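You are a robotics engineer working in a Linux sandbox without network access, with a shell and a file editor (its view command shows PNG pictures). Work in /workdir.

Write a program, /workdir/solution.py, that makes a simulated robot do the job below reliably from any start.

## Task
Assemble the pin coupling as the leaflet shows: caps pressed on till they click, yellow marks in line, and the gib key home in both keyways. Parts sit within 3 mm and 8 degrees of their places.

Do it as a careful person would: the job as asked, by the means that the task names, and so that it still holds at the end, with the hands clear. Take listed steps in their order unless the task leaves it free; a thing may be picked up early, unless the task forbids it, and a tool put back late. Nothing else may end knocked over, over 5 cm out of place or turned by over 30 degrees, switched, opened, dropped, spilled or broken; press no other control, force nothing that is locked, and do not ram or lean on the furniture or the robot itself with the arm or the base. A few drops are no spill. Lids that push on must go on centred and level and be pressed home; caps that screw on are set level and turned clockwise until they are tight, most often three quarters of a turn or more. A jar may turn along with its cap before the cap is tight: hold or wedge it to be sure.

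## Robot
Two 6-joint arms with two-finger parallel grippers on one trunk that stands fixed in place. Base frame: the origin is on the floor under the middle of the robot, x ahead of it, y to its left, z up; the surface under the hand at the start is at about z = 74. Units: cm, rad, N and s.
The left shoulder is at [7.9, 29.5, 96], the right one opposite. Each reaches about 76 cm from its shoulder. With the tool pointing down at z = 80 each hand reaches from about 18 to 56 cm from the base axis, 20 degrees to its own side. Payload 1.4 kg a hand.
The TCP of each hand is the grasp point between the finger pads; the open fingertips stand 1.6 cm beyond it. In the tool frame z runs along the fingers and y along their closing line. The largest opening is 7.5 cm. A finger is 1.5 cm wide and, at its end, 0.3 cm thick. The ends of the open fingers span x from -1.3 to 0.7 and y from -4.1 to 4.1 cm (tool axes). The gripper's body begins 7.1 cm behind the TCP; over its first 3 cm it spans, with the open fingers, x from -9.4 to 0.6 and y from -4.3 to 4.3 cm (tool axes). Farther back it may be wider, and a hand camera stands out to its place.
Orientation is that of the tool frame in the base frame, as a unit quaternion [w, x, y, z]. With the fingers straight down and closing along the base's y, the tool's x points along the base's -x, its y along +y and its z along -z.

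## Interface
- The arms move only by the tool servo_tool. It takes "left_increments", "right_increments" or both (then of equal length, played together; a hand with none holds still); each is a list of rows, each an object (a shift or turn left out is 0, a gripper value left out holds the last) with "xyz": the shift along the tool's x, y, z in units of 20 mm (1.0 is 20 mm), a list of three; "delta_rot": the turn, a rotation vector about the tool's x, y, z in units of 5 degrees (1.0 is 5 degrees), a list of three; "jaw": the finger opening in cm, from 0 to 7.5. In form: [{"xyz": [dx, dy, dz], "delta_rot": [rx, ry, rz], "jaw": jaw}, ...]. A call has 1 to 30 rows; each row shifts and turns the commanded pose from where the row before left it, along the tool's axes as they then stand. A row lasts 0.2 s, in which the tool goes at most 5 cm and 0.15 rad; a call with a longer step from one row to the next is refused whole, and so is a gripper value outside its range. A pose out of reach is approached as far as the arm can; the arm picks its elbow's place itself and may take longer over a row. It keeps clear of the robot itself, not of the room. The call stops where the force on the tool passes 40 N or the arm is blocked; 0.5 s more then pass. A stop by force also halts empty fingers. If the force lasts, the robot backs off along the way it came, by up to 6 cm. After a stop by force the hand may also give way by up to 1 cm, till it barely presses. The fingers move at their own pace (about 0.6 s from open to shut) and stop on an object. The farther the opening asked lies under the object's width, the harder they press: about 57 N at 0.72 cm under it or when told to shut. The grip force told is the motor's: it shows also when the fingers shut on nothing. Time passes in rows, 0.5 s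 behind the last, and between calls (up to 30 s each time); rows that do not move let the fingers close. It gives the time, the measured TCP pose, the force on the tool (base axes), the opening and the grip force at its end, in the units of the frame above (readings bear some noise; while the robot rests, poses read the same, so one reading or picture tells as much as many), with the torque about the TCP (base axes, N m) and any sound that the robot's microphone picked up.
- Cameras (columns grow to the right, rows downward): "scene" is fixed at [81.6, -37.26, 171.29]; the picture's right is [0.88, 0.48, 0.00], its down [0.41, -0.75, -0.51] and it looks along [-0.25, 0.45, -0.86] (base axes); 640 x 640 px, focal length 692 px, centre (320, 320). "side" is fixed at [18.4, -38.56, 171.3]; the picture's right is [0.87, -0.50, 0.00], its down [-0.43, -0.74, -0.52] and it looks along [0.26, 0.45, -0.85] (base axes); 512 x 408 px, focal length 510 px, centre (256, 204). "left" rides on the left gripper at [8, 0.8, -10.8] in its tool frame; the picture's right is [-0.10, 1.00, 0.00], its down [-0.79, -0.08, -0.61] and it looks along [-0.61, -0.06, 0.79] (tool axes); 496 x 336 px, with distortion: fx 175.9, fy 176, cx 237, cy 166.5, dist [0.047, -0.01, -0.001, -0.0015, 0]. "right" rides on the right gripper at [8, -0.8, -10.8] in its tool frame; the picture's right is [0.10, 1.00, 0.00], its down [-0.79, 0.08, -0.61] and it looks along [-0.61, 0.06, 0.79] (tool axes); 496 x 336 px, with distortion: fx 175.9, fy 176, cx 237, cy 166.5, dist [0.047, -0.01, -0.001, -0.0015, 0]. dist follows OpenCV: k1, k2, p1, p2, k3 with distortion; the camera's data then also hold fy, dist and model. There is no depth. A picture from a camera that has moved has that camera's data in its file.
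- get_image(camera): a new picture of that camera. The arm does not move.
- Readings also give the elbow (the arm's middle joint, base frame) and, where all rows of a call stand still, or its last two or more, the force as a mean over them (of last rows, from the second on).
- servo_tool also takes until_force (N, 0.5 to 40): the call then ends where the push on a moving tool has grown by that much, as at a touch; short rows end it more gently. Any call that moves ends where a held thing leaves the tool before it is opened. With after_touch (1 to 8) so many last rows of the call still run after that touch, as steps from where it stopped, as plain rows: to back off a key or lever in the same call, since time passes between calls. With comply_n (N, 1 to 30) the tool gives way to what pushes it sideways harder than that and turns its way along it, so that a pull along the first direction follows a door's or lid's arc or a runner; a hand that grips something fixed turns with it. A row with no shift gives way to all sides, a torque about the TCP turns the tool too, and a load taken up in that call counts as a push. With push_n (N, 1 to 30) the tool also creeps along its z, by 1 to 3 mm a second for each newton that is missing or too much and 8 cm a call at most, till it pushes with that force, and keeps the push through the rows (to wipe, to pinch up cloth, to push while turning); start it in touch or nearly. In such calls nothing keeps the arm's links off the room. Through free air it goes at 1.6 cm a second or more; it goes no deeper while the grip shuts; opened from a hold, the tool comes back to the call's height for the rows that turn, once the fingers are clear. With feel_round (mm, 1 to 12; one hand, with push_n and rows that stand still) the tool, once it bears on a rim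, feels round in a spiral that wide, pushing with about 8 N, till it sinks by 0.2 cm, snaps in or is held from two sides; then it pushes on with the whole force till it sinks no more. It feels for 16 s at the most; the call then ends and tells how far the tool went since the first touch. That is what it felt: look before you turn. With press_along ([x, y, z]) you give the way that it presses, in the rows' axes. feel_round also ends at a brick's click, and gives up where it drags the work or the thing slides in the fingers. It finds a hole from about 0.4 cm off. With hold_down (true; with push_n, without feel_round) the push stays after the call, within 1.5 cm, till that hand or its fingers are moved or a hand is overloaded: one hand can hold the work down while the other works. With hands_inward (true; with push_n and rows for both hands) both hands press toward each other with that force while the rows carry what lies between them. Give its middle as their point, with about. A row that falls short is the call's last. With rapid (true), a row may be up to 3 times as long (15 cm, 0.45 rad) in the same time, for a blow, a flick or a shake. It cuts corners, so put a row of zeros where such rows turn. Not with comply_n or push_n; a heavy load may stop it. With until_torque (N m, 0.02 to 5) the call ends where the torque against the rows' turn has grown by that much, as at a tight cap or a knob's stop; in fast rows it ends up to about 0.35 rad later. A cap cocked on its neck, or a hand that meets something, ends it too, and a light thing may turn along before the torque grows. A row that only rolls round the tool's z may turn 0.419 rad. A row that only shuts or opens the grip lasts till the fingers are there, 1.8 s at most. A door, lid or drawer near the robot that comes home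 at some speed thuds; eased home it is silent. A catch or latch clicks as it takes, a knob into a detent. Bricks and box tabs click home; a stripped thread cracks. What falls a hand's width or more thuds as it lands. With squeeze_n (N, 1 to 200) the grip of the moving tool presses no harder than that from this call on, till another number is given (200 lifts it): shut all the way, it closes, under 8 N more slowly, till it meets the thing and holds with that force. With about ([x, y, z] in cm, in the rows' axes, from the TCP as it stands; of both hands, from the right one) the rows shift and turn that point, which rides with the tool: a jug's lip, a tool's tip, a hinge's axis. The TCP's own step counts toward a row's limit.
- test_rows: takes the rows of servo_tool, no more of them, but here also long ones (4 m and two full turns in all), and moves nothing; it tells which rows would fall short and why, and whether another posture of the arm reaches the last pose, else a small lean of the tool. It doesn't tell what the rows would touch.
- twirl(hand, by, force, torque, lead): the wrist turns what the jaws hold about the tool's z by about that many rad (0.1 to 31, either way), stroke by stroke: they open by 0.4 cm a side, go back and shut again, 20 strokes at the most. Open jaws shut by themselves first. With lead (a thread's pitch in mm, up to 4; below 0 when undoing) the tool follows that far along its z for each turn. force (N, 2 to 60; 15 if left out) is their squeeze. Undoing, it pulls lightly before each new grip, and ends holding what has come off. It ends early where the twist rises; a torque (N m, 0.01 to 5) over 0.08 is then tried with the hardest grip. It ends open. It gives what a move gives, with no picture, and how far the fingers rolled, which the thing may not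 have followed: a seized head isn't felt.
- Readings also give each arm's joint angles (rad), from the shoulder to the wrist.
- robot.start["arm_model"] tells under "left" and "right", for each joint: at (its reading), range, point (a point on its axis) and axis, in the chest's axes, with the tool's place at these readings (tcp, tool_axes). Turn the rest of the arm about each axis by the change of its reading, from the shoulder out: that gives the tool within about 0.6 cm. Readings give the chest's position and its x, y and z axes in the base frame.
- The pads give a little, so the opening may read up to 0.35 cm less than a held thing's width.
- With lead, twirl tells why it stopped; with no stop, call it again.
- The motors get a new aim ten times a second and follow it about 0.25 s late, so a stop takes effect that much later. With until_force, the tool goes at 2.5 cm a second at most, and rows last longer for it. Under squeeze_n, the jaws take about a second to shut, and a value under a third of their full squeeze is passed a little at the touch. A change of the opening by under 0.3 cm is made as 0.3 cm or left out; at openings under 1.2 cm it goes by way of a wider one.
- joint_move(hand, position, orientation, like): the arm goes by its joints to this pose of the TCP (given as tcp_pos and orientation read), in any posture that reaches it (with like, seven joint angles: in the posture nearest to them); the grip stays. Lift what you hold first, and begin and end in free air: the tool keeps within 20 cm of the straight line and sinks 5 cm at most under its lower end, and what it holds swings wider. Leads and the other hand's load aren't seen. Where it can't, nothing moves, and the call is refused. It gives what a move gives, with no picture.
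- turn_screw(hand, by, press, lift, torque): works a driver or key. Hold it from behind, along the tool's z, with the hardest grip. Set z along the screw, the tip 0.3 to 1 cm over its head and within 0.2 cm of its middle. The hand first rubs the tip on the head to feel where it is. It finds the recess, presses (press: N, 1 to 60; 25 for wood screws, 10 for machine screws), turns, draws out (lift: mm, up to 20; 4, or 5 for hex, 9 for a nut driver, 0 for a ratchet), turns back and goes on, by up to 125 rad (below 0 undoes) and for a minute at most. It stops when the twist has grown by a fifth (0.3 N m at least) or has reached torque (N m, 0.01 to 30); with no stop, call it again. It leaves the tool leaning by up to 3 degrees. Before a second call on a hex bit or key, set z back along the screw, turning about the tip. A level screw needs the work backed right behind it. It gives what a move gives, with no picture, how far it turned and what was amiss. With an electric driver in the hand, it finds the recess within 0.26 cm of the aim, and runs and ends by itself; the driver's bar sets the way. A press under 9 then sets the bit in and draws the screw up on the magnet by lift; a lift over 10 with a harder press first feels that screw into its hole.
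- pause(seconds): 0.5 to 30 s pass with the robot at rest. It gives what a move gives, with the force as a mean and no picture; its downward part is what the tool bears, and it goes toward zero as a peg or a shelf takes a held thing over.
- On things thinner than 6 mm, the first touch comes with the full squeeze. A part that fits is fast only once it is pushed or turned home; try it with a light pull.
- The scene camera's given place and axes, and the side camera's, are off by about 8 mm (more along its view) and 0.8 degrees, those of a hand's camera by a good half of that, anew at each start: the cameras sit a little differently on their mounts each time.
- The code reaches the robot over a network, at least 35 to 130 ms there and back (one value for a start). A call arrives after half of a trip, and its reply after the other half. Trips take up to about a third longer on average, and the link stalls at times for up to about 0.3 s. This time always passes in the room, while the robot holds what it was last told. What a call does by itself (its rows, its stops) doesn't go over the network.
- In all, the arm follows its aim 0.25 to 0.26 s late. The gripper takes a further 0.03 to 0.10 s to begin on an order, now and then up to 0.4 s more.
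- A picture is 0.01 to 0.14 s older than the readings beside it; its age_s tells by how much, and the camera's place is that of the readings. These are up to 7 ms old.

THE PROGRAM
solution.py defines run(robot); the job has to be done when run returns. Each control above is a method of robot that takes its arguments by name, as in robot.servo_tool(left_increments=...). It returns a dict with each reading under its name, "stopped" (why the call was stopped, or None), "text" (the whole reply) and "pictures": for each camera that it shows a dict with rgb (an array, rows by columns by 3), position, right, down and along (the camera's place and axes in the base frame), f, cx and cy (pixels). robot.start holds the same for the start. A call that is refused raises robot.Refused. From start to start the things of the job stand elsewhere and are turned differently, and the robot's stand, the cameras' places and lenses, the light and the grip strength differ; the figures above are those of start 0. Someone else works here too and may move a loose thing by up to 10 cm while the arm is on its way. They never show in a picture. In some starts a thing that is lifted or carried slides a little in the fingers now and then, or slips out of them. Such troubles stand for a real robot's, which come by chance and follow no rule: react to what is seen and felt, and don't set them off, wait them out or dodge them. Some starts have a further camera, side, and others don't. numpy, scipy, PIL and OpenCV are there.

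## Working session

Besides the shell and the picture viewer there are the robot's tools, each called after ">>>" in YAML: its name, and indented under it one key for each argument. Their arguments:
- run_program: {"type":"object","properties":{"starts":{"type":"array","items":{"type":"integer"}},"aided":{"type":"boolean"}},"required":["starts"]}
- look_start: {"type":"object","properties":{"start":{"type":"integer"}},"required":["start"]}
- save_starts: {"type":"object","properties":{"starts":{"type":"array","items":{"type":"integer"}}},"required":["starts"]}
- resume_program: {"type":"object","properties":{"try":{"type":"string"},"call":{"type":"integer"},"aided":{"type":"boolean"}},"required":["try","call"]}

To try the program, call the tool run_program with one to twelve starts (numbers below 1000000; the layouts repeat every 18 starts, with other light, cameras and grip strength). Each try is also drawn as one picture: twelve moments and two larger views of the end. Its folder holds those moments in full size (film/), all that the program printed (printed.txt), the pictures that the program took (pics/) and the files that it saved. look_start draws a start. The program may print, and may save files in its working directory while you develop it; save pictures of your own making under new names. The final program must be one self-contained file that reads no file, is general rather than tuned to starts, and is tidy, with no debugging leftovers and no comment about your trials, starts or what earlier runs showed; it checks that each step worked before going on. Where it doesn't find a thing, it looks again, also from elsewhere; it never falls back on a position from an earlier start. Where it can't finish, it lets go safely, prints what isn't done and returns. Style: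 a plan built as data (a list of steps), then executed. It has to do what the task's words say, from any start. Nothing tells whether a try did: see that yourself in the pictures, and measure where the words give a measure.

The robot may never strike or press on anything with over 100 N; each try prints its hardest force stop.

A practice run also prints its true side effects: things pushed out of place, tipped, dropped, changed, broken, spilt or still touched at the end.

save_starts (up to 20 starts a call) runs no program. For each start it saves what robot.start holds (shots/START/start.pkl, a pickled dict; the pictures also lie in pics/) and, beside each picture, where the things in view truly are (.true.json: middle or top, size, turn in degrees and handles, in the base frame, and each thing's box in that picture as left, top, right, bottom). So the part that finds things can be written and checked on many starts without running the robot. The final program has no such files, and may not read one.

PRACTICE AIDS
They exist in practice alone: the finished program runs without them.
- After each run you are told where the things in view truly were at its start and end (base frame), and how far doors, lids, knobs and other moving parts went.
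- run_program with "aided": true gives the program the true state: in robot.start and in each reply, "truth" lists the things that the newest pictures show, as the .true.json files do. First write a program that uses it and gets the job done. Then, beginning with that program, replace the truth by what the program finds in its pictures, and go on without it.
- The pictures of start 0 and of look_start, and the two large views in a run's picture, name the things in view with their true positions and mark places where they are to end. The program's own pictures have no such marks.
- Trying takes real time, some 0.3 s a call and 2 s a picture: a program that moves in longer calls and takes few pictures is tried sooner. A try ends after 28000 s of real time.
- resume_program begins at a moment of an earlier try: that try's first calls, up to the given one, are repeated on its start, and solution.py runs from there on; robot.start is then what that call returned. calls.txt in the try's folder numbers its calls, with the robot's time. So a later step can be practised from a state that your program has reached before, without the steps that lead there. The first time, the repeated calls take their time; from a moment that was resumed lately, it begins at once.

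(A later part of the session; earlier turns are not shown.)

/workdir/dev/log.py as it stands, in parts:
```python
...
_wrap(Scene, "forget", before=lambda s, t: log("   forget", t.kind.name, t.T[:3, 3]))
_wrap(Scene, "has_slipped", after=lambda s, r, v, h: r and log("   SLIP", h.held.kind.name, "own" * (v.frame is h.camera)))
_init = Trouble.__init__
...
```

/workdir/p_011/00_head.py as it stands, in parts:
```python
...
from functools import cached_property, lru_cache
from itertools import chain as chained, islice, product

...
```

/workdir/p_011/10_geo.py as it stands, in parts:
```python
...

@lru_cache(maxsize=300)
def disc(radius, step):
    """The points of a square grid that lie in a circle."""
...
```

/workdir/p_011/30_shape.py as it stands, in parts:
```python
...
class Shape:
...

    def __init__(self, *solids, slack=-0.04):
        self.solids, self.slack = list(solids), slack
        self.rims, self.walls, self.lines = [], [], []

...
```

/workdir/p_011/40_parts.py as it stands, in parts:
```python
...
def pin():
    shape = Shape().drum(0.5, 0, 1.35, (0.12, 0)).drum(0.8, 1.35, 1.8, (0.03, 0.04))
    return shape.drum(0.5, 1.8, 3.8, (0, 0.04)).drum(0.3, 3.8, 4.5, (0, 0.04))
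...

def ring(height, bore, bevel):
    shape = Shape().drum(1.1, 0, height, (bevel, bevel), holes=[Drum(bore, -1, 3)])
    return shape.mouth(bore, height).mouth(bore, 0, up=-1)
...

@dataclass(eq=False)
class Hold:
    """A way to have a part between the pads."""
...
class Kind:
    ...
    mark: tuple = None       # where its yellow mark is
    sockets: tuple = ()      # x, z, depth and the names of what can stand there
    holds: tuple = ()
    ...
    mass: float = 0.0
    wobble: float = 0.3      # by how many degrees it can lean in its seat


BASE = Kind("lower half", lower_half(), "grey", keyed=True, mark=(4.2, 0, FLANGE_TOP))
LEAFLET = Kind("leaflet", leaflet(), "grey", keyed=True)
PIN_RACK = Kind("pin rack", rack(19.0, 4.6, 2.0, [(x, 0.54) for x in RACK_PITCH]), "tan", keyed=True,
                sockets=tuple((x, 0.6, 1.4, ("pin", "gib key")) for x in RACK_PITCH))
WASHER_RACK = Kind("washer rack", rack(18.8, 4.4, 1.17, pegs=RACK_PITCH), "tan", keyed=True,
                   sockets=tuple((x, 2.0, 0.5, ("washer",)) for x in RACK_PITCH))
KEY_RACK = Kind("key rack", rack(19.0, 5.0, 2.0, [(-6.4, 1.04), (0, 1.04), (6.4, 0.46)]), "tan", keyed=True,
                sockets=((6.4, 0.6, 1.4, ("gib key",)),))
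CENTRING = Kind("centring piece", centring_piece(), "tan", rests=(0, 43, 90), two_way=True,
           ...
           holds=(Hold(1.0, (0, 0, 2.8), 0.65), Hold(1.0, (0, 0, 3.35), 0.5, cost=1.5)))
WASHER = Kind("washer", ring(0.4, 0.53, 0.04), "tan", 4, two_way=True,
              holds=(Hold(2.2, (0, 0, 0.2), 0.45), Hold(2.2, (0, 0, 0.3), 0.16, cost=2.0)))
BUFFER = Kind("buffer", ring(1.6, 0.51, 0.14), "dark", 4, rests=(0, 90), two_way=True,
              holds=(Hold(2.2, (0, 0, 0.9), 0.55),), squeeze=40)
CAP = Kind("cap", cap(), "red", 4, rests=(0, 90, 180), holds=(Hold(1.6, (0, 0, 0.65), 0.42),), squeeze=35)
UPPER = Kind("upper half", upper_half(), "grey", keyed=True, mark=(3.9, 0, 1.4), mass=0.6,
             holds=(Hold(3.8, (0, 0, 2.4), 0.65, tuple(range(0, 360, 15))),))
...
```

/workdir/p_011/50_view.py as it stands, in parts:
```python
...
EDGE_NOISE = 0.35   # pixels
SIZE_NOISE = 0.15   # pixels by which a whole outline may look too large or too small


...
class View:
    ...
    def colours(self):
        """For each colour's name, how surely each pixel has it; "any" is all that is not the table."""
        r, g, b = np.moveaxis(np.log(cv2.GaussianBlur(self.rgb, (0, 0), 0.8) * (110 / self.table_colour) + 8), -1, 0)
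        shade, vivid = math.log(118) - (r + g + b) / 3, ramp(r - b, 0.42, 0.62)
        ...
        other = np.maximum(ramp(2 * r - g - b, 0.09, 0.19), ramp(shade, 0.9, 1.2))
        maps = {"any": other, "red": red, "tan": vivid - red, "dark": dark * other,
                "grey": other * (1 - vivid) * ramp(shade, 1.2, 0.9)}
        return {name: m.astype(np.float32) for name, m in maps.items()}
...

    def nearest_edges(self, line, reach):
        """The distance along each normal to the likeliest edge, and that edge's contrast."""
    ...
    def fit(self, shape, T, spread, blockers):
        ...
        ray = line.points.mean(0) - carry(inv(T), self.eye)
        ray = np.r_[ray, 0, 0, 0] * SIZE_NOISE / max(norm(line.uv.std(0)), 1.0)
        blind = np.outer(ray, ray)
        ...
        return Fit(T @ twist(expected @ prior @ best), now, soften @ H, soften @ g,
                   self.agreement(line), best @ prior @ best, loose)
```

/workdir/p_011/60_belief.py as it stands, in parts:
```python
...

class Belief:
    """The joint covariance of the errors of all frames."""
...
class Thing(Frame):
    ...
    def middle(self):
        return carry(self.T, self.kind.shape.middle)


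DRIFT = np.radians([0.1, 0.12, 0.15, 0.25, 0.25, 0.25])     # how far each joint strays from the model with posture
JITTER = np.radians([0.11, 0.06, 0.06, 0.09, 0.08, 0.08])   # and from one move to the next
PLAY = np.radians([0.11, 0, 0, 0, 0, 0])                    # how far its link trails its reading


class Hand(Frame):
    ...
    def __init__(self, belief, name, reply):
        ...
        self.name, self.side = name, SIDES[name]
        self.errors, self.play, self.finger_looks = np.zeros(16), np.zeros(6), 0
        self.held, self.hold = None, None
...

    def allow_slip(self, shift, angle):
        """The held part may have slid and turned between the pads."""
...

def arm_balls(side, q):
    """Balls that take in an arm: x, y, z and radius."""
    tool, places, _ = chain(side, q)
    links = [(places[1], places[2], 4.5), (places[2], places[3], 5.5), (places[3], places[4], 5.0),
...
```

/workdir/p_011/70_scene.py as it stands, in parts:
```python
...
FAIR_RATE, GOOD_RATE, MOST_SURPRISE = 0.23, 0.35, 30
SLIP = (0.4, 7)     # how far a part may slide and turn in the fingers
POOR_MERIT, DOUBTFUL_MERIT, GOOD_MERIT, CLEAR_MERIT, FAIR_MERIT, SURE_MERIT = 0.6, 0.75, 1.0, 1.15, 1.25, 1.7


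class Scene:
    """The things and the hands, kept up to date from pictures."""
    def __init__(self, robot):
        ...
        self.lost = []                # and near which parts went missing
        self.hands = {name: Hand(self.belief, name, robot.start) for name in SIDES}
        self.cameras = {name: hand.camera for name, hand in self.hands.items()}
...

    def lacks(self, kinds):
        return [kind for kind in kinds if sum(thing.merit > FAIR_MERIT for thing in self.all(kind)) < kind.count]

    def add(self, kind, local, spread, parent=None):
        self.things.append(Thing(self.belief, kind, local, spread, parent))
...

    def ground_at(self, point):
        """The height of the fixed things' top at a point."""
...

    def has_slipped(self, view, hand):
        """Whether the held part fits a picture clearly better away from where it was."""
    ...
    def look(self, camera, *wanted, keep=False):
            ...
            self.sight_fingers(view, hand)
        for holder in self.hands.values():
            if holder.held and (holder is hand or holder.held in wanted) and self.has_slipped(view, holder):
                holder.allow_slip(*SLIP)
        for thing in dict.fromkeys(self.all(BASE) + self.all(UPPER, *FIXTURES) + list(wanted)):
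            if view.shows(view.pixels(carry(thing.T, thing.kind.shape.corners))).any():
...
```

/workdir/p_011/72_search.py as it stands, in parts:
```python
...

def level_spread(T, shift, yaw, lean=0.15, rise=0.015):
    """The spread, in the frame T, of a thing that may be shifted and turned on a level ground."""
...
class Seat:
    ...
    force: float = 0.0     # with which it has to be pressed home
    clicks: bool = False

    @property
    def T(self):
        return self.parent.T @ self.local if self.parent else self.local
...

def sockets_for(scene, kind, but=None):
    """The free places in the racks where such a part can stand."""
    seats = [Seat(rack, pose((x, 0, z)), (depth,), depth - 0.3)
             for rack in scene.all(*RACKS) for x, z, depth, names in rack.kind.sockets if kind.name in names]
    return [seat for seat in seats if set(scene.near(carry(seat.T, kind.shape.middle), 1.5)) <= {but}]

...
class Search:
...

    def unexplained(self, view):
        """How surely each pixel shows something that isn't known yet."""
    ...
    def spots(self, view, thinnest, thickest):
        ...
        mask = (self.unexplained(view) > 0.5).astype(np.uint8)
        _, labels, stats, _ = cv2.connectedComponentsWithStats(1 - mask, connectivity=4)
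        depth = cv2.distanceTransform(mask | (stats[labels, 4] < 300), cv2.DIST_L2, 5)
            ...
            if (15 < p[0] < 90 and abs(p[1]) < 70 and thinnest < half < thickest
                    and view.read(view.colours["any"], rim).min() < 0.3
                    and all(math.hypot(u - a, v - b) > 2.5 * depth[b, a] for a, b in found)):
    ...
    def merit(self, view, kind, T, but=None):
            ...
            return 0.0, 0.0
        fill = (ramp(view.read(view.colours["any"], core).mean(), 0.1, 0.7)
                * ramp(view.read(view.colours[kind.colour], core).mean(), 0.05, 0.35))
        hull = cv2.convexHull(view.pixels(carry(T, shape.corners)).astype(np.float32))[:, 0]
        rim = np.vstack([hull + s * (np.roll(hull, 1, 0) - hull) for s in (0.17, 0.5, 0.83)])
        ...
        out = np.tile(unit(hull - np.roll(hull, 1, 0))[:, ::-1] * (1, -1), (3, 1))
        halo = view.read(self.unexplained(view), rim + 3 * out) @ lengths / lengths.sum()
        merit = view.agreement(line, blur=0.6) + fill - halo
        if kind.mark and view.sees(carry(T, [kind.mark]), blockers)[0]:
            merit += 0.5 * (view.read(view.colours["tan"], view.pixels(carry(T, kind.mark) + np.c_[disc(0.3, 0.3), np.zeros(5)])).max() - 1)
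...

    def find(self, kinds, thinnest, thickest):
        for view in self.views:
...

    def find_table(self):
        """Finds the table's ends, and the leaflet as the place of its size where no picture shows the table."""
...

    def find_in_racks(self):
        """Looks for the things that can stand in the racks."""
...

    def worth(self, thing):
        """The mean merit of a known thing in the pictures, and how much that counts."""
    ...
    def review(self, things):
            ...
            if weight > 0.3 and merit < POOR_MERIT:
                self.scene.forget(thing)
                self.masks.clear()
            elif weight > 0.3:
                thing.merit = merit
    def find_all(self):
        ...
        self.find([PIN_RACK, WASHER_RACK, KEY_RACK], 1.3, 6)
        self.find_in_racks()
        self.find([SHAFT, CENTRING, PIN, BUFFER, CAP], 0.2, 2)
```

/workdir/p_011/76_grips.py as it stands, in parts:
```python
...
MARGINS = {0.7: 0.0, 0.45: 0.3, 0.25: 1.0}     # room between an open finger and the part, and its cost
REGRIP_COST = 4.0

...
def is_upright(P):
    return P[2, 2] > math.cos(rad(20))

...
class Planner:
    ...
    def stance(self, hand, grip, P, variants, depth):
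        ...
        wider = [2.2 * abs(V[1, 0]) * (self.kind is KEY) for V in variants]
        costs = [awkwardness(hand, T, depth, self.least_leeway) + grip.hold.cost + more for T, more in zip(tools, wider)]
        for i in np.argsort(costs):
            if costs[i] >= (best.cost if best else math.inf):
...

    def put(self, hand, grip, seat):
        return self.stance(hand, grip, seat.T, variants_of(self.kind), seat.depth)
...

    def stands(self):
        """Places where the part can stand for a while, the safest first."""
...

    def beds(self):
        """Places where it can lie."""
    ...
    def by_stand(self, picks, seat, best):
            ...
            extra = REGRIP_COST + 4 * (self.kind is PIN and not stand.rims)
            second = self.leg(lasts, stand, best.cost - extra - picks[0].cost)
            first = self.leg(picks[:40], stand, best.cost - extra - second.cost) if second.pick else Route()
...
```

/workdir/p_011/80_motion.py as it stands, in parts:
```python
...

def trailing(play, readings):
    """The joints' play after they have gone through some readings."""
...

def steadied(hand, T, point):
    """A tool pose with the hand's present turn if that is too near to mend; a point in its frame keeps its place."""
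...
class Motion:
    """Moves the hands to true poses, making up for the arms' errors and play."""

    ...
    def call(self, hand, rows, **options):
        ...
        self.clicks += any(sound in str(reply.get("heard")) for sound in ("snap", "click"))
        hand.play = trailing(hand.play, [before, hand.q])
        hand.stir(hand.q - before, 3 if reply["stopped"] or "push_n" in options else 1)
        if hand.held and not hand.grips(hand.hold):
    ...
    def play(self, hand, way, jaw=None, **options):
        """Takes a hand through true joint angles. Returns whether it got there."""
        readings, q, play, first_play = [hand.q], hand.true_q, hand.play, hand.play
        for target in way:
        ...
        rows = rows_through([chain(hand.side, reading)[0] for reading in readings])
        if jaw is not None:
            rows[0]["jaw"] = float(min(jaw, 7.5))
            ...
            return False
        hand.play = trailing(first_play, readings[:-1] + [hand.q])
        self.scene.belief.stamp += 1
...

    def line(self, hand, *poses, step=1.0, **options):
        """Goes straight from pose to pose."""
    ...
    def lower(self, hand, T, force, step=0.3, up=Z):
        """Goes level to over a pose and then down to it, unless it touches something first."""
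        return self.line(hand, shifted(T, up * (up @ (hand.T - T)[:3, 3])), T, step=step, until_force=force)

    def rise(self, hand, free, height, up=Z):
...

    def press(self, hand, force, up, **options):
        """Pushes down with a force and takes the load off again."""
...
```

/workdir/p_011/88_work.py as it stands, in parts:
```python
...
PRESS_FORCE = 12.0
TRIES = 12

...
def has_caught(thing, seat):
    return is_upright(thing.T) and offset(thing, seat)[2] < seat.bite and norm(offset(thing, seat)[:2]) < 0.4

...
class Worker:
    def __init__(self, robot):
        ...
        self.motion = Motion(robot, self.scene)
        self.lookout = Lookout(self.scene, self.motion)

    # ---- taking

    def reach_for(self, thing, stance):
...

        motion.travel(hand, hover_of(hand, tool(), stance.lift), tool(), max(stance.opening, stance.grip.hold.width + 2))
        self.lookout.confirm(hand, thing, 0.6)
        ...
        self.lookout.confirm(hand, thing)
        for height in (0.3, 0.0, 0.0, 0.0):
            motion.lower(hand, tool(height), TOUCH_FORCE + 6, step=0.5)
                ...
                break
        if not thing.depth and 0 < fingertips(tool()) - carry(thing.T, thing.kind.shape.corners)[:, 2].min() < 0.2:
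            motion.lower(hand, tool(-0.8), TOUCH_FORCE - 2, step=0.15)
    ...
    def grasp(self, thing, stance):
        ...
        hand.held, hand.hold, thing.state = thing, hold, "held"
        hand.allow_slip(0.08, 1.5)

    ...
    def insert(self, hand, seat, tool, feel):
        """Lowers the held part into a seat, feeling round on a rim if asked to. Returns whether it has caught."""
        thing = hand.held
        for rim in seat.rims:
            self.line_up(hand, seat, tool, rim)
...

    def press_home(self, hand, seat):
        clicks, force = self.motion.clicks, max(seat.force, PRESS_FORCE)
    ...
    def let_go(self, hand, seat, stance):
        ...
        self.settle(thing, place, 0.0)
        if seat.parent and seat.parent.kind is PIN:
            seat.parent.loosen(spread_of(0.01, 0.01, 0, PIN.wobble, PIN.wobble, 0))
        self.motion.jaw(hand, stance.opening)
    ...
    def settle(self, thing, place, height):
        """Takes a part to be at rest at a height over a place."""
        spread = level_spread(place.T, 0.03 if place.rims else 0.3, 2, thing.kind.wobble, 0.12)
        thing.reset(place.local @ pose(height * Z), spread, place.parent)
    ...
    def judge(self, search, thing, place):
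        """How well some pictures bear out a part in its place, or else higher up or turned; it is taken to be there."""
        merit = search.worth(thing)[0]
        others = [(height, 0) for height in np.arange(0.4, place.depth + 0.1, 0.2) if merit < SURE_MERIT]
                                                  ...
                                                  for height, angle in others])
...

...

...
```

```bash
cd /workdir; cat > e1.py <<'E'
from ed import *
# ---- shapes: contrast and fuzz
sub('30_shape.py','''    def __init__(self, *solids, slack=-0.04):
        self.solids, self.slack = list(solids), slack
''','''    def __init__(self, *solids, slack=-0.04, contrast=1.0, fuzz=0.15):
        self.solids, self.slack = list(solids), slack
        self.contrast = contrast     # how well its edges show
        self.fuzz = fuzz             # pixels by which its whole outline may look too large or too small
''')
sub('40_parts.py','shape = Shape().drum(0.5, 0, 1.35','shape = Shape(contrast=0.78).drum(0.5, 0, 1.35')
sub('40_parts.py','''def ring(height, bore, bevel):
    shape = Shape().drum''','''def ring(height, bore, bevel, fuzz):
    shape = Shape(fuzz=fuzz).drum''')
sub('40_parts.py','ring(0.4, 0.53, 0.04)','ring(0.4, 0.53, 0.04, 0.15)')
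sub('40_parts.py','ring(1.6, 0.51, 0.14)','ring(1.6, 0.51, 0.14, 0.5)')
sub('40_parts.py','# x, z, depth and the names of what can stand there','# x, z, depth, and by how many degrees each thing that can stand there leans')
sub('40_parts.py','("pin", "gib key"))','{"pin": 0, "gib key": 18})')
sub('40_parts.py','("washer",))','{"washer": 0})')
sub('40_parts.py','("gib key",)),))','{"gib key": 0}),))')
sub('50_view.py','SIZE_NOISE = 0.15   # pixels by which a whole outline may look too large or too small\n','')
sub('50_view.py','* SIZE_NOISE /','* shape.fuzz /')
sub('50_view.py','self.agreement(line), best','self.agreement(line) / shape.contrast, best')
sub('50_view.py','''"any" is all that is not the table."""''','''"any" is all that is not the table.
        "warmth" tells how much less blue than the table it is."""''')
sub('50_view.py','maps = {"any": other,','maps = {"warmth": 2 * r - g - b, "any": other,')

# ---- lag
sub('60_belief.py','''PLAY = np.radians([0.11, 0, 0, 0, 0, 0])                    # how far its link trails its reading
''','''PLAY = np.radians([0.11, 0, 0, 0, 0, 0])                    # how far its link trails its reading
LAG = np.radians([0.03, 0.2, 0.07, 0.21, 0.2, 0.2])         # and its reading its command
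''')
sub('60_belief.py','self.errors, self.play, self.finger_looks = np.zeros(16), np.zeros(6), 0','self.errors, self.play, self.lag, self.finger_looks = np.zeros(16), np.zeros(6), np.zeros(6), 0')
between('60_belief.py','    def allow_slip','\n\ndef arm_balls','''    def allow_slip(self, shift, angle, along_sight=0.0):
        """The held part may have slid and turned between the pads, and more so where the hand's camera can't tell."""
        pads = inv(self.held.local) @ pose(carry(self.held.local, self.hold.pinch))
        sight = np.r_[along_sight * unit(carry(inv(self.held.local), self.camera.local[:3, 3]) - self.hold.pinch), 0, 0, 0]
        self.held.loosen(spread_in(pads, spread_of(shift, 0.1 * shift, shift, 0.1 * angle, angle, 0.1 * angle)) + np.outer(sight, sight))
''')
between('80_motion.py','def trailing','def steadied','''def trailing(behind, way, most):
    """How far something that follows the joints loosely is behind them after they have gone a way."""
    for step in np.diff(way, axis=0):
        behind = np.clip(behind + step, -most, most)
    return behind


''')
sub('80_motion.py','''        hand.play = trailing(hand.play, [before, hand.q])
''','''        hand.play = trailing(hand.play, [before, hand.q], PLAY)
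        hand.lag = np.where(abs(hand.q - before) > TAKE_UP, np.sign(hand.q - before) * LAG, hand.lag)
''')
between('80_motion.py','        readings, q, play, first_play','        if jaw is not None','''        q, (play, lag), first = hand.true_q, (hand.play, hand.lag), (hand.play, hand.lag)
        readings, aims = [hand.q], [hand.q + lag]
        for target in way:
            sense = np.sign(target - q)
            q, play, lag = np.where(abs(target - q) > TAKE_UP, (target, sense * PLAY, sense * LAG), (q, play, lag))
            readings.append(hand.reading_for(target) + play)
            aims.append(readings[-1] + lag)
        rows = rows_through([chain(hand.side, aim)[0] for aim in aims])
''')
sub('80_motion.py','hand.play = trailing(first_play, readings[:-1] + [hand.q])','hand.play, hand.lag = trailing(first[0], readings[:-1] + [hand.q], PLAY), trailing(first[1], aims, LAG)')
sub('80_motion.py',"arms' errors and play.","arms' errors, play and friction.")
between('80_motion.py','    def line(','    def press(','''    def line(self, hand, *poses, step=1.0, partly=False, **options):
        """Goes straight from pose to pose; if partly, no farther than the arm reaches."""
        way = [q for a, b in zip((hand.T, *poses), poses) for q in straight(hand.side, a, b, step)]
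        least = min(-0.08, hand.leeway_at(hand.true_q) - 0.02)
        within = list(takewhile(lambda q: hand.leeway_at(q) > least, way))
        if len(within) < len(way) and not partly:
            raise Trouble(f"the {hand.name} hand can't reach that far")
        return bool(within) and self.play(hand, within, **options)

    def lower(self, hand, T, force, step=0.3, up=Z):
        """Goes down to a pose unless it touches something first; if it is far beside it, it first goes level."""
        over = shifted(T, up * (up @ (hand.T - T)[:3, 3]))
        return self.line(hand, over, T, step=step, until_force=force)

    def rise(self, hand, free, height, up=Z):
        """Draws the hand straight up until it is free, and on to a height; a load on it swallows part of a lift."""
        clear, goal = shifted(hand.T, free * up), hover_of(hand, hand.T, height)
        for _ in range(3):
            self.line(hand, *[clear] * bool(hand.T[2, 3] < clear[2, 3]), goal, step=0.7, partly=True)
            if hand.T[2, 3] > goal[2, 3] - 0.5:
                return

''')
sub('80_motion.py','''unless it touches something first; if it is far beside it, it first goes level."""
        over = shifted(T, up * (up @ (hand.T - T)[:3, 3]))
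        return self.line(hand, over, T, step=step, until_force=force)''','''"""
        return self.line(hand, shifted(T, up * (up @ (hand.T - T)[:3, 3])), T, step=step, until_force=force)''')
sub('80_motion.py','"""Goes down to a pose """','"""Goes level to over a pose and then down to it, unless it touches something first."""')
sub('00_head.py','islice, product','islice, product, takewhile')

# ---- slips
sub('70_scene.py','SLIP = (0.4, 7)     # how far a part may slide and turn in the fingers\n','')
between('70_scene.py','    def has_slipped','    def near','''    def mind_slide(self, view, hand):
        """Lets the held part slide up or down in the fingers if the hand's picture fits that clearly better."""
        thing, shape, slide = hand.held, hand.held.kind.shape, level_spread(hand.held.T, 0.05, 0.5, 0.5, 0.4)
        blockers, spread = self.blockers(view, shape, thing.T, thing), thing.doubt(view.frame)
        stayed, slid = (view.fit(shape, thing.T, spread + more, blockers) for more in (0, slide))
        if stayed and slid and slid.rate > max(GOOD_RATE, stayed.rate + 0.15):
            thing.loosen(slide)
            hand.allow_slip(0.05, 1, 0.1)
            return True
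        return False

''')
between('70_scene.py','        for holder in self.hands.values():','        for thing in dict.fromkeys','''        if hand and hand.held:
            self.mind_slide(view, hand)
''')
sub('70_scene.py','''        self.hands = {name''','''        self.shunned = []             # hands and tool poses with which the present step went wrong
        self.hands = {name''')
s=open('p/72_search.py').read(); i=s.index('def level_spread'); j=s.index('@dataclass(eq=False)\nclass Seat'); blk=s[i:j]; open('p/72_search.py','w').write(s[:i]+s[j:])
sub('10_geo.py','@lru_cache(maxsize=300)\ndef disc',blk+'@lru_cache(maxsize=300)\ndef disc')
sub('./dev/log.py','_wrap(Scene, "has_slipped"','_wrap(Scene, "mind_slide"')

# ---- seats that lean
sub('72_search.py','''    clicks: bool = False

''','''    clicks: bool = False
    lean: float = 0.0      # by which the part has room to lean in it

''')
between('72_search.py','''

def sockets_for''','    return [seat for seat','''
    def turned(self, angle):
        return replace(self, local=self.local @ spun(angle))

    def leant(self, share=1.0):
        """The place of a part that leans back by a share of its room. Leaning forward, the key is hard to grip."""
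        pivot = pose(self.depth / 2 * Z)
        return replace(self, local=self.local @ pivot @ pose(R=turn(share * self.lean * X)) @ inv(pivot))

    def rests(self):
        return [self.leant(share) for share in ((1, 0, -1) if self.lean else (0,))]


def sockets_for(scene, kind, but=None):
    """The free places in the racks where such a part can stand."""
    seats = [Seat(rack, pose((x, 0, z)), (depth,), depth - 0.3, lean=rad(leans[kind.name]))
             for rack in scene.all(*RACKS) for x, z, depth, leans in rack.kind.sockets if kind.name in leans]
''')
sub('72_search.py','''        fill = (ramp(view.read(view.colours["any"], core).mean(), 0.1, 0.7)
                * ramp(view.read(view.colours[kind.colour], core).mean(), 0.05, 0.35))
''','''        share = {name: view.read(colour, core).mean() for name, colour in view.colours.items()}
        fill = ramp(share["any"], 0.1, 0.7) * ramp(share[kind.colour], 0.05, 0.35)
''')
sub('72_search.py','''        merit = view.agreement(line, blur=0.6) + fill - halo
''','''        if kind.colour == "grey":
            warmth, around = (view.read(view.colours["warmth"], uv) for uv in (core, rim + 4 * out))
            warmer = ramp(np.median(warmth) - max(np.percentile(around, 35), -0.04), 0.04, 0.13)
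            fill = max(fill, warmer * (1 - ramp(share["any"] - share["grey"], 0.1, 0.5)))
        merit = view.agreement(line, blur=0.6) / shape.contrast + fill - halo
''')
E
python3 e1.py; python3 build.py; sed -n '/def lower/,/def rise/p' p/80_motion.py
```

```text
2354 lines
    def lower(self, hand, T, force, step=0.3, up=Z):
        """Goes level to over a pose and then down to it, unless it touches something first."""
        return self.line(hand, shifted(T, up * (up @ (hand.T - T)[:3, 3])), T, step=step, until_force=force)

    def rise(self, hand, free, height, up=Z):
```

```bash
cd /workdir; cat > t56.py <<'E'
"washer on a peg against a bare peg"
exec(open('/workdir/off.py').read())
out=[]
for run in '54 55 59 61 66 68 69 62'.split():
    ss=snaps('runs/011_start'+run); cnt={}
    for s in ss:
        rk=[t for t in s['things'] if t['kind']=='washer rack' and t['fit']]
        if not rk: continue
        key=(s['camera'],sum(t['kind']=='washer' and t['state']=='loose' for t in s['things'])); cnt[key]=cnt.get(key,0)+1
        if cnt[key]%4!=1 or cnt[key]>14: continue
        v=view_of(s); R0=rk[0]['fit'][0]
        r,g,b=np.moveaxis(np.log(cv2.GaussianBlur(v.rgb,(0,0),0.8)*(110/v.table_colour)+8),-1,0); yel=((g-b)-1.0*(r-g)).astype(np.float32); sat=(r-b).astype(np.float32); rg=(r-g).astype(np.float32)
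        pl=[x for x,t in zip(v.placed,s['things']) if t['kind']!='washer']+v.hands
        for x in RACK_PITCH:
            T=R0@pose((x,0,2.0)); T0=rk[0]['T']@pose((x,0,2.0)); ws=[t for t in s['things'] if t['kind']=='washer' and norm(t['T'][:3,3]-T0[:3,3])<1.5]
            if any(t['state']=='held' for t in ws): continue
            bl=v.before(WASHER.shape,T,pl); line=v.outline(WASHER.shape,T,bl,2.5)
            if len(line.uv)<8 or line.share<.6: continue
            T=v.sweep(T,line,spread_of(.12,.12,.12,0,0,0))[0]; line=v.outline(WASHER.shape,T,bl,2.0)
            a=np.linspace(0,6.28,24); ringp=carry(T,np.c_[.88*np.cos(a),.88*np.sin(a),0*a+.35]); uv=v.pixels(ringp[v.sees(ringp,bl)])
            wood=carry(R0,np.c_[x+1.9*np.cos(a),1.7*np.sin(a),0*a+1.17]); wv=v.pixels(wood[v.sees(wood,bl+[(WASHER.shape,T)])])
            if len(uv)<8 or len(wv)<5: continue
            out.append((int(run),s['camera'] in SIDES,bool(ws),v.scale(T[:3,3]),v.agreement(line,blur=.6),np.median(v.read(yel,uv)),np.median(v.read(yel,wv)),np.median(v.read(sat,uv)),np.median(v.read(sat,wv)),np.median(v.read(rg,uv)),np.median(v.read(rg,wv))))
A=np.array(out); pickle.dump(A,open('v/pegs.pkl','wb'))
for hand in(0,1):
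  for w in(1,0):
    M=A[(A[:,1]==hand)&(A[:,2]==w)]; P=lambda x:np.percentile(x,[3,15,50,85,97])
    print('hand'*hand,'washer' if w else 'bare',len(M),'agree',P(M[:,4]),'yel',P(M[:,5]),'dyel',P(M[:,5]-M[:,6]),'dsat',P(M[:,7]-M[:,8]),'sat',np.median(M[:,7]),'rg',np.median(M[:,9]))
E
python3 t56.py
```

```text
 washer 7 agree [0.4  0.43 0.44 0.5  0.76] yel [-0.01  0.28  0.35  0.35  0.36] dyel [-0.11  0.15  0.22  0.26  0.34] dsat [-0.57 -0.18  0.21  0.27  0.56] sat 1.072786808013916 rg 0.3730331063270569
 bare 7 agree [-0.09  0.07  0.13  0.16  0.21] yel [-0.01 -0.01  0.1   0.12  0.14] dyel [-0.01 -0.    0.01  0.03  0.1 ] dsat [-0.02  0.    0.02  0.48  0.49] sat 0.757789134979248 rg 0.32617485523223877
hand washer 215 agree [0.15 0.28 0.52 0.66 0.74] yel [0.08 0.19 0.36 0.44 0.49] dyel [-0.04  0.05  0.21  0.29  0.34] dsat [-0.31 -0.12  0.14  0.24  0.3 ] sat 1.0809024572372437 rg 0.36053112149238586
hand bare 155 agree [0.11 0.18 0.3  0.4  0.46] yel [-0.02  0.01  0.14  0.16  0.19] dyel [-0.15 -0.11 -0.01  0.02  0.04] dsat [-0.68 -0.29  0.    0.03  0.08] sat 0.9271113872528076 rg 0.3960779905319214
```

```bash
cd /workdir; cat > e2.py <<'E'
from ed import *
sub('50_view.py','"tan": vivid - red, "dark": dark * other,','"tan": vivid - red, "dark": dark * other,\n                "yellow": vivid * ramp(2 * g - r - b, 0.18, 0.28),')
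sub('40_parts.py','ring(0.4, 0.53, 0.04, 0.15), "tan"','ring(0.4, 0.53, 0.04, 0.15), "yellow"')
between('70_scene.py','    def lacks','    def add','''    def lacks(self, kinds):
        return [kind for kind in kinds if sum(thing.is_sure for thing in self.all(kind)) < kind.count]

''')
sub('60_belief.py','''        return carry(self.T, self.kind.shape.middle)
''','''        return carry(self.T, self.kind.shape.middle)

    @property
    def is_sure(self):
        return self.state in ("held", "seated") or self.merit > FAIR_MERIT
''')
sub('70_scene.py','POOR_MERIT, DOUBTFUL_MERIT, GOOD_MERIT, CLEAR_MERIT, FAIR_MERIT, SURE_MERIT = 0.6, 0.75, 1.0, 1.15, 1.25, 1.7\n','')
sub('60_belief.py','''class Belief:''','''POOR_MERIT, DOUBTFUL_MERIT, GOOD_MERIT, CLEAR_MERIT, FAIR_MERIT, SURE_MERIT = 0.6, 0.75, 1.0, 1.15, 1.25, 1.7


class Belief:''')
sub('60_belief.py','how well\n\nPOOR','how well\n\nPOOR')
between('72_search.py','    def unexplained','        _, labels','''    def cover(self, view, things, robot=False):
        """The mask of some things, and of the robot."""
        key = view, robot, self.scene.belief.stamp, *things
        if key not in self.masks:
            placed = [(thing.kind.shape, thing.T) for thing in things] + view.robot_shapes() * robot
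            self.masks = dict(list(self.masks.items())[-80:] + [(key, view.paint(placed, 2).astype(np.float32))])
        return self.masks[key]

    def unexplained(self, view, uv):
        """How surely some pixels show something that isn't known yet."""
        return view.read(view.colours["any"], uv) * (1 - view.read(self.cover(view, self.scene.things, True), uv))

    def spots(self, view, colour, covers, thinnest, thickest):
        """The middles of patches of a colour, beside some things, whose half widths lie in a range."""
        mask = (view.colours[colour] * (1 - self.cover(view, covers, True)) > 0.5).astype(np.uint8)
''')
sub('72_search.py','and view.read(view.colours["any"], rim).min() < 0.3','and view.read(view.colours[colour], rim).min() < 0.3')
sub('72_search.py','halo = view.read(self.unexplained(view), rim + 3 * out) @','halo = self.unexplained(view, rim + 3 * out) @')
sub('72_search.py','''        merit = view.agreement(line, blur=0.6) / shape.contrast + fill - halo
''','''        edges = view.agreement(line, blur=0.6) / shape.contrast
        alike = self.cover(view, [thing for thing in self.scene.things if thing is not but and thing.kind.colour == kind.colour])
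        merit = edges + fill * (1 - view.read(alike, core).mean() * ramp(edges, 0.42, 0.2)) - halo
''')
between('72_search.py','    def find(self','    def find_table','''    def find(self, kinds, thinnest, thickest, colour="any"):
        """Looks for some kinds of things on the table or, by their colour, also on other things."""
        for view in self.views if self.scene.lacks(kinds) else ():
            def covers():
                return [thing for thing in self.scene.things if colour in ("any", *thing.kind.shows)]

            for uv, half in list(self.spots(view, colour, covers(), thinnest, thickest)):
                if self.scene.lacks(kinds) and view.read(self.cover(view, covers(), True), uv + disc(4, 1)).mean() < 0.8:
                    self.explain(view, uv, half, kinds)

''')
between('72_search.py','    def find_in_racks','    def worth','''    def find_in(self, kind, seats):
        """Looks for a kind of part in some seats."""
        found = []
        for seat in [seat for seat in seats if self.joint_merit(kind, seat.T) > 0.4]:
            places = [place for turned in (TURNS[::4] if kind.keyed else [0]) for place in seat.turned(turned).rests()]
            found.append(max(((self.joint_merit(kind, place.T), place) for place in places), key=lambda entry: entry[0]))
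        for merit, place in sorted(found, key=lambda entry: -entry[0]):
            if merit > FAIR_MERIT and self.scene.lacks([kind]):
                spread = level_spread(place.T, 0.25, 12, (2 + deg(place.lean) / 6) if kind.keyed else 0.15, 0.03)
                self.admit(kind, place.T, spread, merit).depth = place.depth

''')
sub('72_search.py','''                self.scene.forget(thing)
                self.masks.clear()
''','''                self.scene.forget(thing)
''')
between('72_search.py','        self.find_in_racks()',None,'''        for kind in self.scene.lacks(PARTS):
            self.find_in(kind, sockets_for(self.scene, kind))
        self.find([SHAFT, CENTRING, PIN, BUFFER, CAP, *self.scene.lacks([WASHER, KEY])], 0.2, 2)
        for kind in (CAP, WASHER, BUFFER, KEY, PIN, SHAFT, CENTRING):
            self.find([kind], 0.25, 2, kind.colour)
        for kind in set(FIXTURES + PARTS) - set(self.scene.lacks(FIXTURES + PARTS)):
            for thing in sorted(self.scene.all(kind), key=lambda thing: (thing.state != "loose", thing.merit))[:-kind.count]:
                self.scene.forget(thing)
''')
sub('72_search.py','for kind in set(FIXTURES + PARTS) - set(self.scene.lacks(FIXTURES + PARTS)):','for kind in [kind for kind in RACKS + PARTS if not self.scene.lacks([kind])]:')
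sub('72_search.py','''        for kind in (CAP, WASHER, BUFFER, KEY, PIN, SHAFT, CENTRING):''','''        for kind in PARTS[1:]:''')
sub('40_parts.py','''    wobble: float = 0.3      # by how many degrees it can lean in its seat
''','''    wobble: float = 0.3      # by how many degrees it can lean in its seat
    also: tuple = ()         # other colours that show on it

    @property
    def shows(self):
        return self.colour, *self.also
''')
sub('40_parts.py','keyed=True, mark=(4.2, 0, FLANGE_TOP))','keyed=True, mark=(4.2, 0, FLANGE_TOP), also=("dark",))')
sub('40_parts.py','leaflet(), "grey", keyed=True)','leaflet(), "grey", keyed=True, also=("dark", "red", "tan", "yellow"))')
sub('40_parts.py','"yellow", 4, two_way=True,','"yellow", 4, two_way=True, also=("tan",),')
sub('40_parts.py','mark=(3.9, 0, 1.4), mass=0.6,','mark=(3.9, 0, 1.4), mass=0.6, also=("dark", "tan", "yellow"),')
sub('72_search.py','thing is not but and thing.kind.colour == kind.colour])','thing is not but and kind.colour in thing.kind.shows])')

# ---- planner
sub('76_grips.py','return P[2, 2] > math.cos(rad(20))','return P[2, 2] > math.cos(rad(28))')
sub('76_grips.py','REGRIP_COST = 4.0','REGRIP_COST, RETRY_COST = 4.0, 3.0')
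sub('76_grips.py','''        costs = [awkwardness(hand, T, depth, self.least_leeway) + grip.hold.cost + more for T, more in zip(tools, wider)]
''','''        costs = [awkwardness(hand, T, depth, self.least_leeway) + grip.hold.cost + more + RETRY_COST * self.scene.failures(hand, T)
                 for T, more in zip(tools, wider)]
''')
sub('70_scene.py','''    def ground_at''','''    def failures(self, hand, T):
        """How often the present step has gone wrong with a hand about a pose."""
        return sum(math.exp(-norm((T - there)[:3, 3] / 4) ** 2 - norm((T - there)[:3, :3] / 0.5) ** 2)
                   for who, there in self.shunned if who is hand)

    def ground_at''')
between('76_grips.py','    def put(self','    def leg','''    def put(self, hand, grip, seat, short=0.0):
        """The best way to have the part in a seat, or that much short of it."""
        stance = self.stance(hand, grip, seat.over(short), variants_of(self.kind), max(seat.depth - short, 0))
        if stance and seat.lean:
            leant = self.stance(hand, grip, seat.leant().over(short), [stance.variant], 0)
            return leant and replace(leant, cost=(leant.cost + stance.cost) / 2, lift=max(leant.lift, stance.lift))
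        return stance and replace(stance, lift=stance.lift + short)

''')
sub('76_grips.py','second = self.leg(lasts, stand, best','second = self.leg(lasts, replace(stand.leant(), lean=0), best')
between('76_grips.py','    def stands','    def beds','''    def stands(self, anyhow=False):
        """Places where the part can stand for a while, the safest first."""
        places = sockets_for(self.scene, self.kind, self.thing)
        if 0 in self.kind.rests or anyhow:
            places += [Seat(None, pose(p)) for p in self.free_spots]
        return [replace(seat, local=seat.local @ V) for seat in places for V in (SPINS[::2] if self.kind.keyed else [pose()])]

''')
E
python3 e2.py; python3 build.py; ls t*.py | tr '\n' ' '; head -c 1500 t9.py; grep -l "find_all" t*.py
```

```text
2394 lines
t1.py t10.py t11.py t12.py t13.py t14.py t15.py t16.py t17.py t18.py t19.py t2.py t20.py t21.py t22.py t23.py t24.py t25.py t26.py t27.py t28.py t29.py t3.py t30.py t31.py t32.py t33.py t34.py t35.py t36.py t37.py t38.py t39.py t4.py t40.py t41.py t42.py t43.py t44.py t45.py t46.py t47.py t48.py t49.py t5.py t50.py t51.py t52.py t53.py t54.py t55.py t56.py t6.py t7.py t8.py t9.py tools.py tr.py exec(open('/workdir/off.py').read())
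def scene_of(i):
    "scene from the start pictures, with the truth's things"
    r=R(); r.start=pickle.load(open(f'/workdir/shots/{i}/start.pkl','rb')); S=Scene(r)
    try: ths=pickle.load(open(f'/workdir/v/layout{i}.pkl','rb'))
    except FileNotFoundError:
        views=[S.picture(c,r.start['pictures'][c]) for c in ('scene','side','left','right') if c in r.start['pictures']]
        Search(S,views).find_all()
        tr=truth_of(i)
        pairs=[(min(S.all(NAMES.get(t['name'],CAP)),key=lambda x:norm(x.middle-t['centre'])).middle,t['centre']) for t in tr if S.all(NAMES.get(t['name'],CAP))]
        pairs=np.array([p for p in pairs if norm(p[0]-p[1])<3]); a,b=pairs[:,0,:2],pairs[:,1,:2]; ca,cb=a.mean(0),b.mean(0)
        an=math.atan2(((a-ca)[:,0]*(b-cb)[:,1]-(a-ca)[:,1]*(b-cb)[:,0]).sum(),((a-ca)*(b-cb)).sum())
        M=pose(np.r_[cb,0])@pose(R=turn(an*Z))@pose(-np.r_[ca,0])
        ths=[(t.kind.name,M@t.T,t.depth) for t in S.things]
        for t in tr:
            k=NAMES.get(t['name'],CAP)
            if t['tilt']<10:
                ths=[x for x in ths if not(x[0]==k.name and (k.count==1 or norm(carry(x[1],k.shape.middle)-t['centre'])<1.5))]
                Rr=turn(rad(t['yaw']-90)*Z); c=np.array(t['centre'])-Rr@k.shape.middle
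                if k is KEY: c[2]=74.6
                if abs(c[2]-74)<.2: c[2]=74
                ths.append((k.name,pose(c,Rr),{KEY:1.4,WASHER:.5}.get(k,0)))
        pickle.dump(ths,open(f'/workdir/v/layout{t8.py
t9.py
```

```bash
cd /workdir; cat > e3.py <<'E'
from ed import *
f='88_work.py'
sub(f,'TRIES = 12','TRIES = 16')
sub(f,'''    return is_upright(thing.T) and offset(thing, seat)[2] < seat.bite and norm(offset(thing, seat)[:2]) < 0.4''',
'''    return is_upright(thing.T) and -0.8 < offset(thing, seat)[2] < seat.bite and norm(offset(thing, seat)[:2]) < 0.9''')
sub(f,'''        self.lookout = Lookout(self.scene, self.motion)
''','''        self.lookout = Lookout(self.scene, self.motion)
        self.attempt = None     # the hand at work and the pose that it is to go to
''')
sub(f,'''        motion.travel(hand, hover_of(hand, tool(), stance.lift), tool(), max''','''        self.attempt = hand, tool()
        motion.travel(hand, hover_of(hand, tool(), stance.lift), tool(), max''')
between(f,'        for height in (0.3, 0.0','        if not thing.depth and','''        motion.lower(hand, tool(0.3), TOUCH_FORCE + 6, step=0.5)
        for share in (1.0, 0.8, 0.7, 0.7):
            self.scene.look(hand.name, thing)
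            miss = (tool() - hand.T)[:3, 3]
            if norm(miss[:2]) < 0.2 and abs(miss[2]) < 0.12:
                break
            motion.line(hand, shifted(tool(), (share - 1) * miss), until_force=TOUCH_FORCE + 6)
''')
sub(f,'hand.allow_slip(0.08, 1.5)','hand.allow_slip(0.08, 1.5, 0.05 + 0.05 * hold.width)')
between(f,'        thing = hand.held\n        for rim in seat.rims','    def press_home','''        thing, last_rim = hand.held, min(seat.rims, default=0.0)
        for rim in seat.rims:
            self.line_up(hand, seat, tool, rim)
        hand.idle = hand.force
        for force in (TOUCH_FORCE, TOUCH_FORCE + 5):
            self.motion.lower(hand, tool(-1.0), force, up=seat.over(1)[:3, 3] - seat.T[:3, 3])
            hand.allow_slip(0.05, 1)
            self.observe(hand, seat, thing)
            height = (thing.T - seat.T)[2, 3]
            if height < max(seat.bite, HOME) or abs(height - last_rim) < 0.15:
                break
        if seat.rims and not has_caught(thing, seat) and (feel or height < last_rim - 0.15):
            self.push(hand, seat, PRESS_FORCE, feel_round=3)
        return has_caught(thing, seat) or not seat.rims

''')
between(f,'    def put(self','        if seat.parent and seat.parent.kind is PIN','''    def stance_at(self, hand, seat):
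        """How a hand can have its part in a seat or, failing that, deep enough to let go of it."""
        grip, most = Grip(hand.hold, hand.held.local), seat.bite - 0.1 if seat.rims else 1.0
        for care, short in [(care, 0.0) for care in CARES] + [(CARES[-1], most / 2), (CARES[-1], most)]:
            stance = Planner(self.scene, hand.held, care).put(hand, grip, seat, short)
            if stance:
                return stance
        raise Trouble(f"no room to put the {hand.held.kind.name} in as it is held")

    def put(self, hand, seat):
        """Takes the held part to a seat and leaves it there."""
        thing, motion, pushes = hand.held, self.motion, 0

        def tool(height):
            return steadied(hand, seat.over(height) @ stance.variant @ inv(thing.local), thing.local[:3, 3])

        for _ in range(5):
            stance = self.stance_at(hand, seat)
            self.attempt = hand, tool(0)
            motion.travel(hand, hover_of(hand, tool(0), stance.lift), tool(0))
            if seat.rims:
                self.lookout.watch(hand, tool(min(seat.rims)), tool(0))
            self.observe(hand, seat, thing)
            if norm(twist_of(inv(stance.grip.local) @ thing.local) * (1, 1, 1, 3, 3, 0)) > 0.5:
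                continue
            if self.insert(hand, seat, tool, feel=pushes > 0):
                self.press_home(hand, seat)
                return self.let_go(hand, seat, stance)
            height, pushes = offset(thing, seat)[2], pushes + 1
            motion.rise(hand, seat.depth + 0.4 - height, max(stance.lift - height, 1.0))
            hand.allow_slip(0.05, 1, 0.1)
            if pushes == 2:
                self.scene.shunned.append(self.attempt)
            elif pushes > 2:
                break
        raise Trouble(f"the {thing.kind.name} doesn't go in")

    def let_go(self, hand, seat, stance):
        """Opens the fingers, lifts them clear and looks whether the part has stayed."""
        thing, place = hand.held, seat.turned(turn_in(hand.held, seat))
        if seat.lean:
            self.motion.line(hand, place.leant(0.85).over(0.15) @ inv(thing.local), partly=True, until_force=TOUCH_FORCE + 6)
        hand.held, thing.state = None, "loose"
        self.settle(thing, place.leant(), 0.0)
        if seat.parent in self.scene.all(*RACKS):
            seat.parent.loosen(level_spread(seat.parent.T, 0.1, 0.5, 0, 0))
''')
sub(f,'''        if seat.parent and seat.parent.kind is PIN:
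            seat.parent.loosen''','''        if seat.parent in self.scene.all(PIN):
            seat.parent.loosen''')
sub(f,'spread = level_spread(place.T, 0.03 if place.rims else 0.3, 2, thing.kind.wobble, 0.12)',
 'room = deg(place.lean) / 6\n        spread = level_spread(place.T, 0.03 * (1 + room) if place.rims else 0.3, 2 + room, thing.kind.wobble + room, 0.12)')
between(f,'        merit = search.worth(thing)[0]','    # ---- whole steps','''        merit = search.worth(thing)[0]
        others = [(other, 0.0) for other in place.rests()[1:]]
        others += [(place, height) for height in np.arange(0.4, place.depth + 0.1, 0.2) if merit < SURE_MERIT]
        others += [(place.turned(quarter * math.pi / 2), 0.0) for quarter in (1, 2, 3) if thing.kind.mark]
        rivals = [search.joint_merit(thing.kind, other.over(height), but=thing) for other, height in others]
        if max(rivals, default=0) > max(merit + 0.15, CLEAR_MERIT):
            self.settle(thing, *others[np.argmax(rivals)])
            return max(rivals)
        return merit

    def set_down(self, hand):
        """Stands or lays the held part where there is room for it."""
        planner, grip = Planner(self.scene, hand.held), Grip(hand.hold, hand.held.local)
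        on_table = [place for place in planner.stands(anyhow=True) if not place.rims]
        for places, short in ((planner.stands(), 0.0), (planner.beds(), 0.0), (on_table + planner.beds(), 1.0)):
            for place in places:
                stance = planner.put(hand, grip, place, short)
                if stance and self.scene.failures(hand, stance.tool(place.T)) < 0.5:
                    return self.put(hand, place)
        raise GiveUp(f"no place for the {hand.held.kind.name}")

''')
sub(f,'''or else higher up or turned;''','''or else leaning, higher up or turned;''')
sub(f,'''        parts.sort(key=lambda thing: (thing.merit < FAIR_MERIT, not is_upright(thing.T), norm(thing.middle - seat.T[:3, 3])))
''','''        parts.sort(key=lambda thing: (sum(norm(T[:3, 3] - thing.middle) < 4 for _, T in self.scene.shunned) + (not thing.is_sure),
                                      not is_upright(thing.T), norm(thing.middle - seat.T[:3, 3])))
''')
sub(f,'''        for _ in range(TRIES):
            try:
''','''        self.scene.shunned.clear()
        for _ in range(TRIES):
            try:
                self.attempt = None
''')
sub(f,'''                print(trouble)
        raise GiveUp(f"the {kind.name} could''','''                print(trouble)
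                self.scene.shunned += [self.attempt] * bool(self.attempt)
        raise GiveUp(f"the {kind.name} could''')
sub(f,'''            except Trouble as trouble:
                print(trouble)

    def lay_down''','''            except (Trouble, GiveUp) as trouble:
                print(trouble)

    def lay_down''')
E
python3 e3.py; python3 build.py; python3 lg.py runs/011_start69 560 760 'STEP|PICK|TROUBLE|AGAIN|judge|insert|SLIP' | cut -c1-120 | head -60
```

```text
2420 lines
[575 insert -> False {'feel': False}
[584 SLIP buffer own
[587 SLIP buffer own
[592 insert -> True {'feel': True}
[601 judge 1.64 at [0.51 0.35 -4.94]
[601 AGAIN buffer [0.58 0.2 -4.94]
[601 PICK buffer [53.38 -5.19 79.29] right tilt 40 head 12 open 3.1 cost 2.0
[618 judge 1.56 at [0.35 0.09 -3.83]
[618 AGAIN buffer [0.36 -0.01 -3.83]
[618 PICK buffer [53.45 -5.31 79.36] right tilt 33 head -3 open 3.6 cost 0.6
[634 SLIP buffer own
[640 judge 1.56 at [0.26 -0.2 -1.36]
[640 STEP buffer 3
[640 PICK buffer [35.1 -29.46 74.02] right tilt 25 head -0 open 3.6 cost 0.3
[669 insert -> True {'feel': False}
[676 SLIP buffer own
[681 judge 1.72 at [0.02 -0.1 -0.26]
[681 STEP buffer 4
[681 PICK buffer [50.21 -6.31 80.3] lying right tilt 55 head -39 open 3.1 cost 3.0
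[707 SLIP buffer
[707 insert -> True {'feel': False}
[720 judge 1.71 at [-0.02 0.03 0.35]
[720 STEP cap 1
[720 PICK cap [35.8 -2.97 74.] right tilt 25 head 45 open 3.0 cost 0.8
[751 insert -> True {'feel': False}
[760 judge 1.85 at [-0.12 -0.3 -1.14]
[760 STEP cap 2
[760 PICK cap [57.66 -21.93 73.93] right tilt 33 head 15 open 3.0 cost 1.3
```

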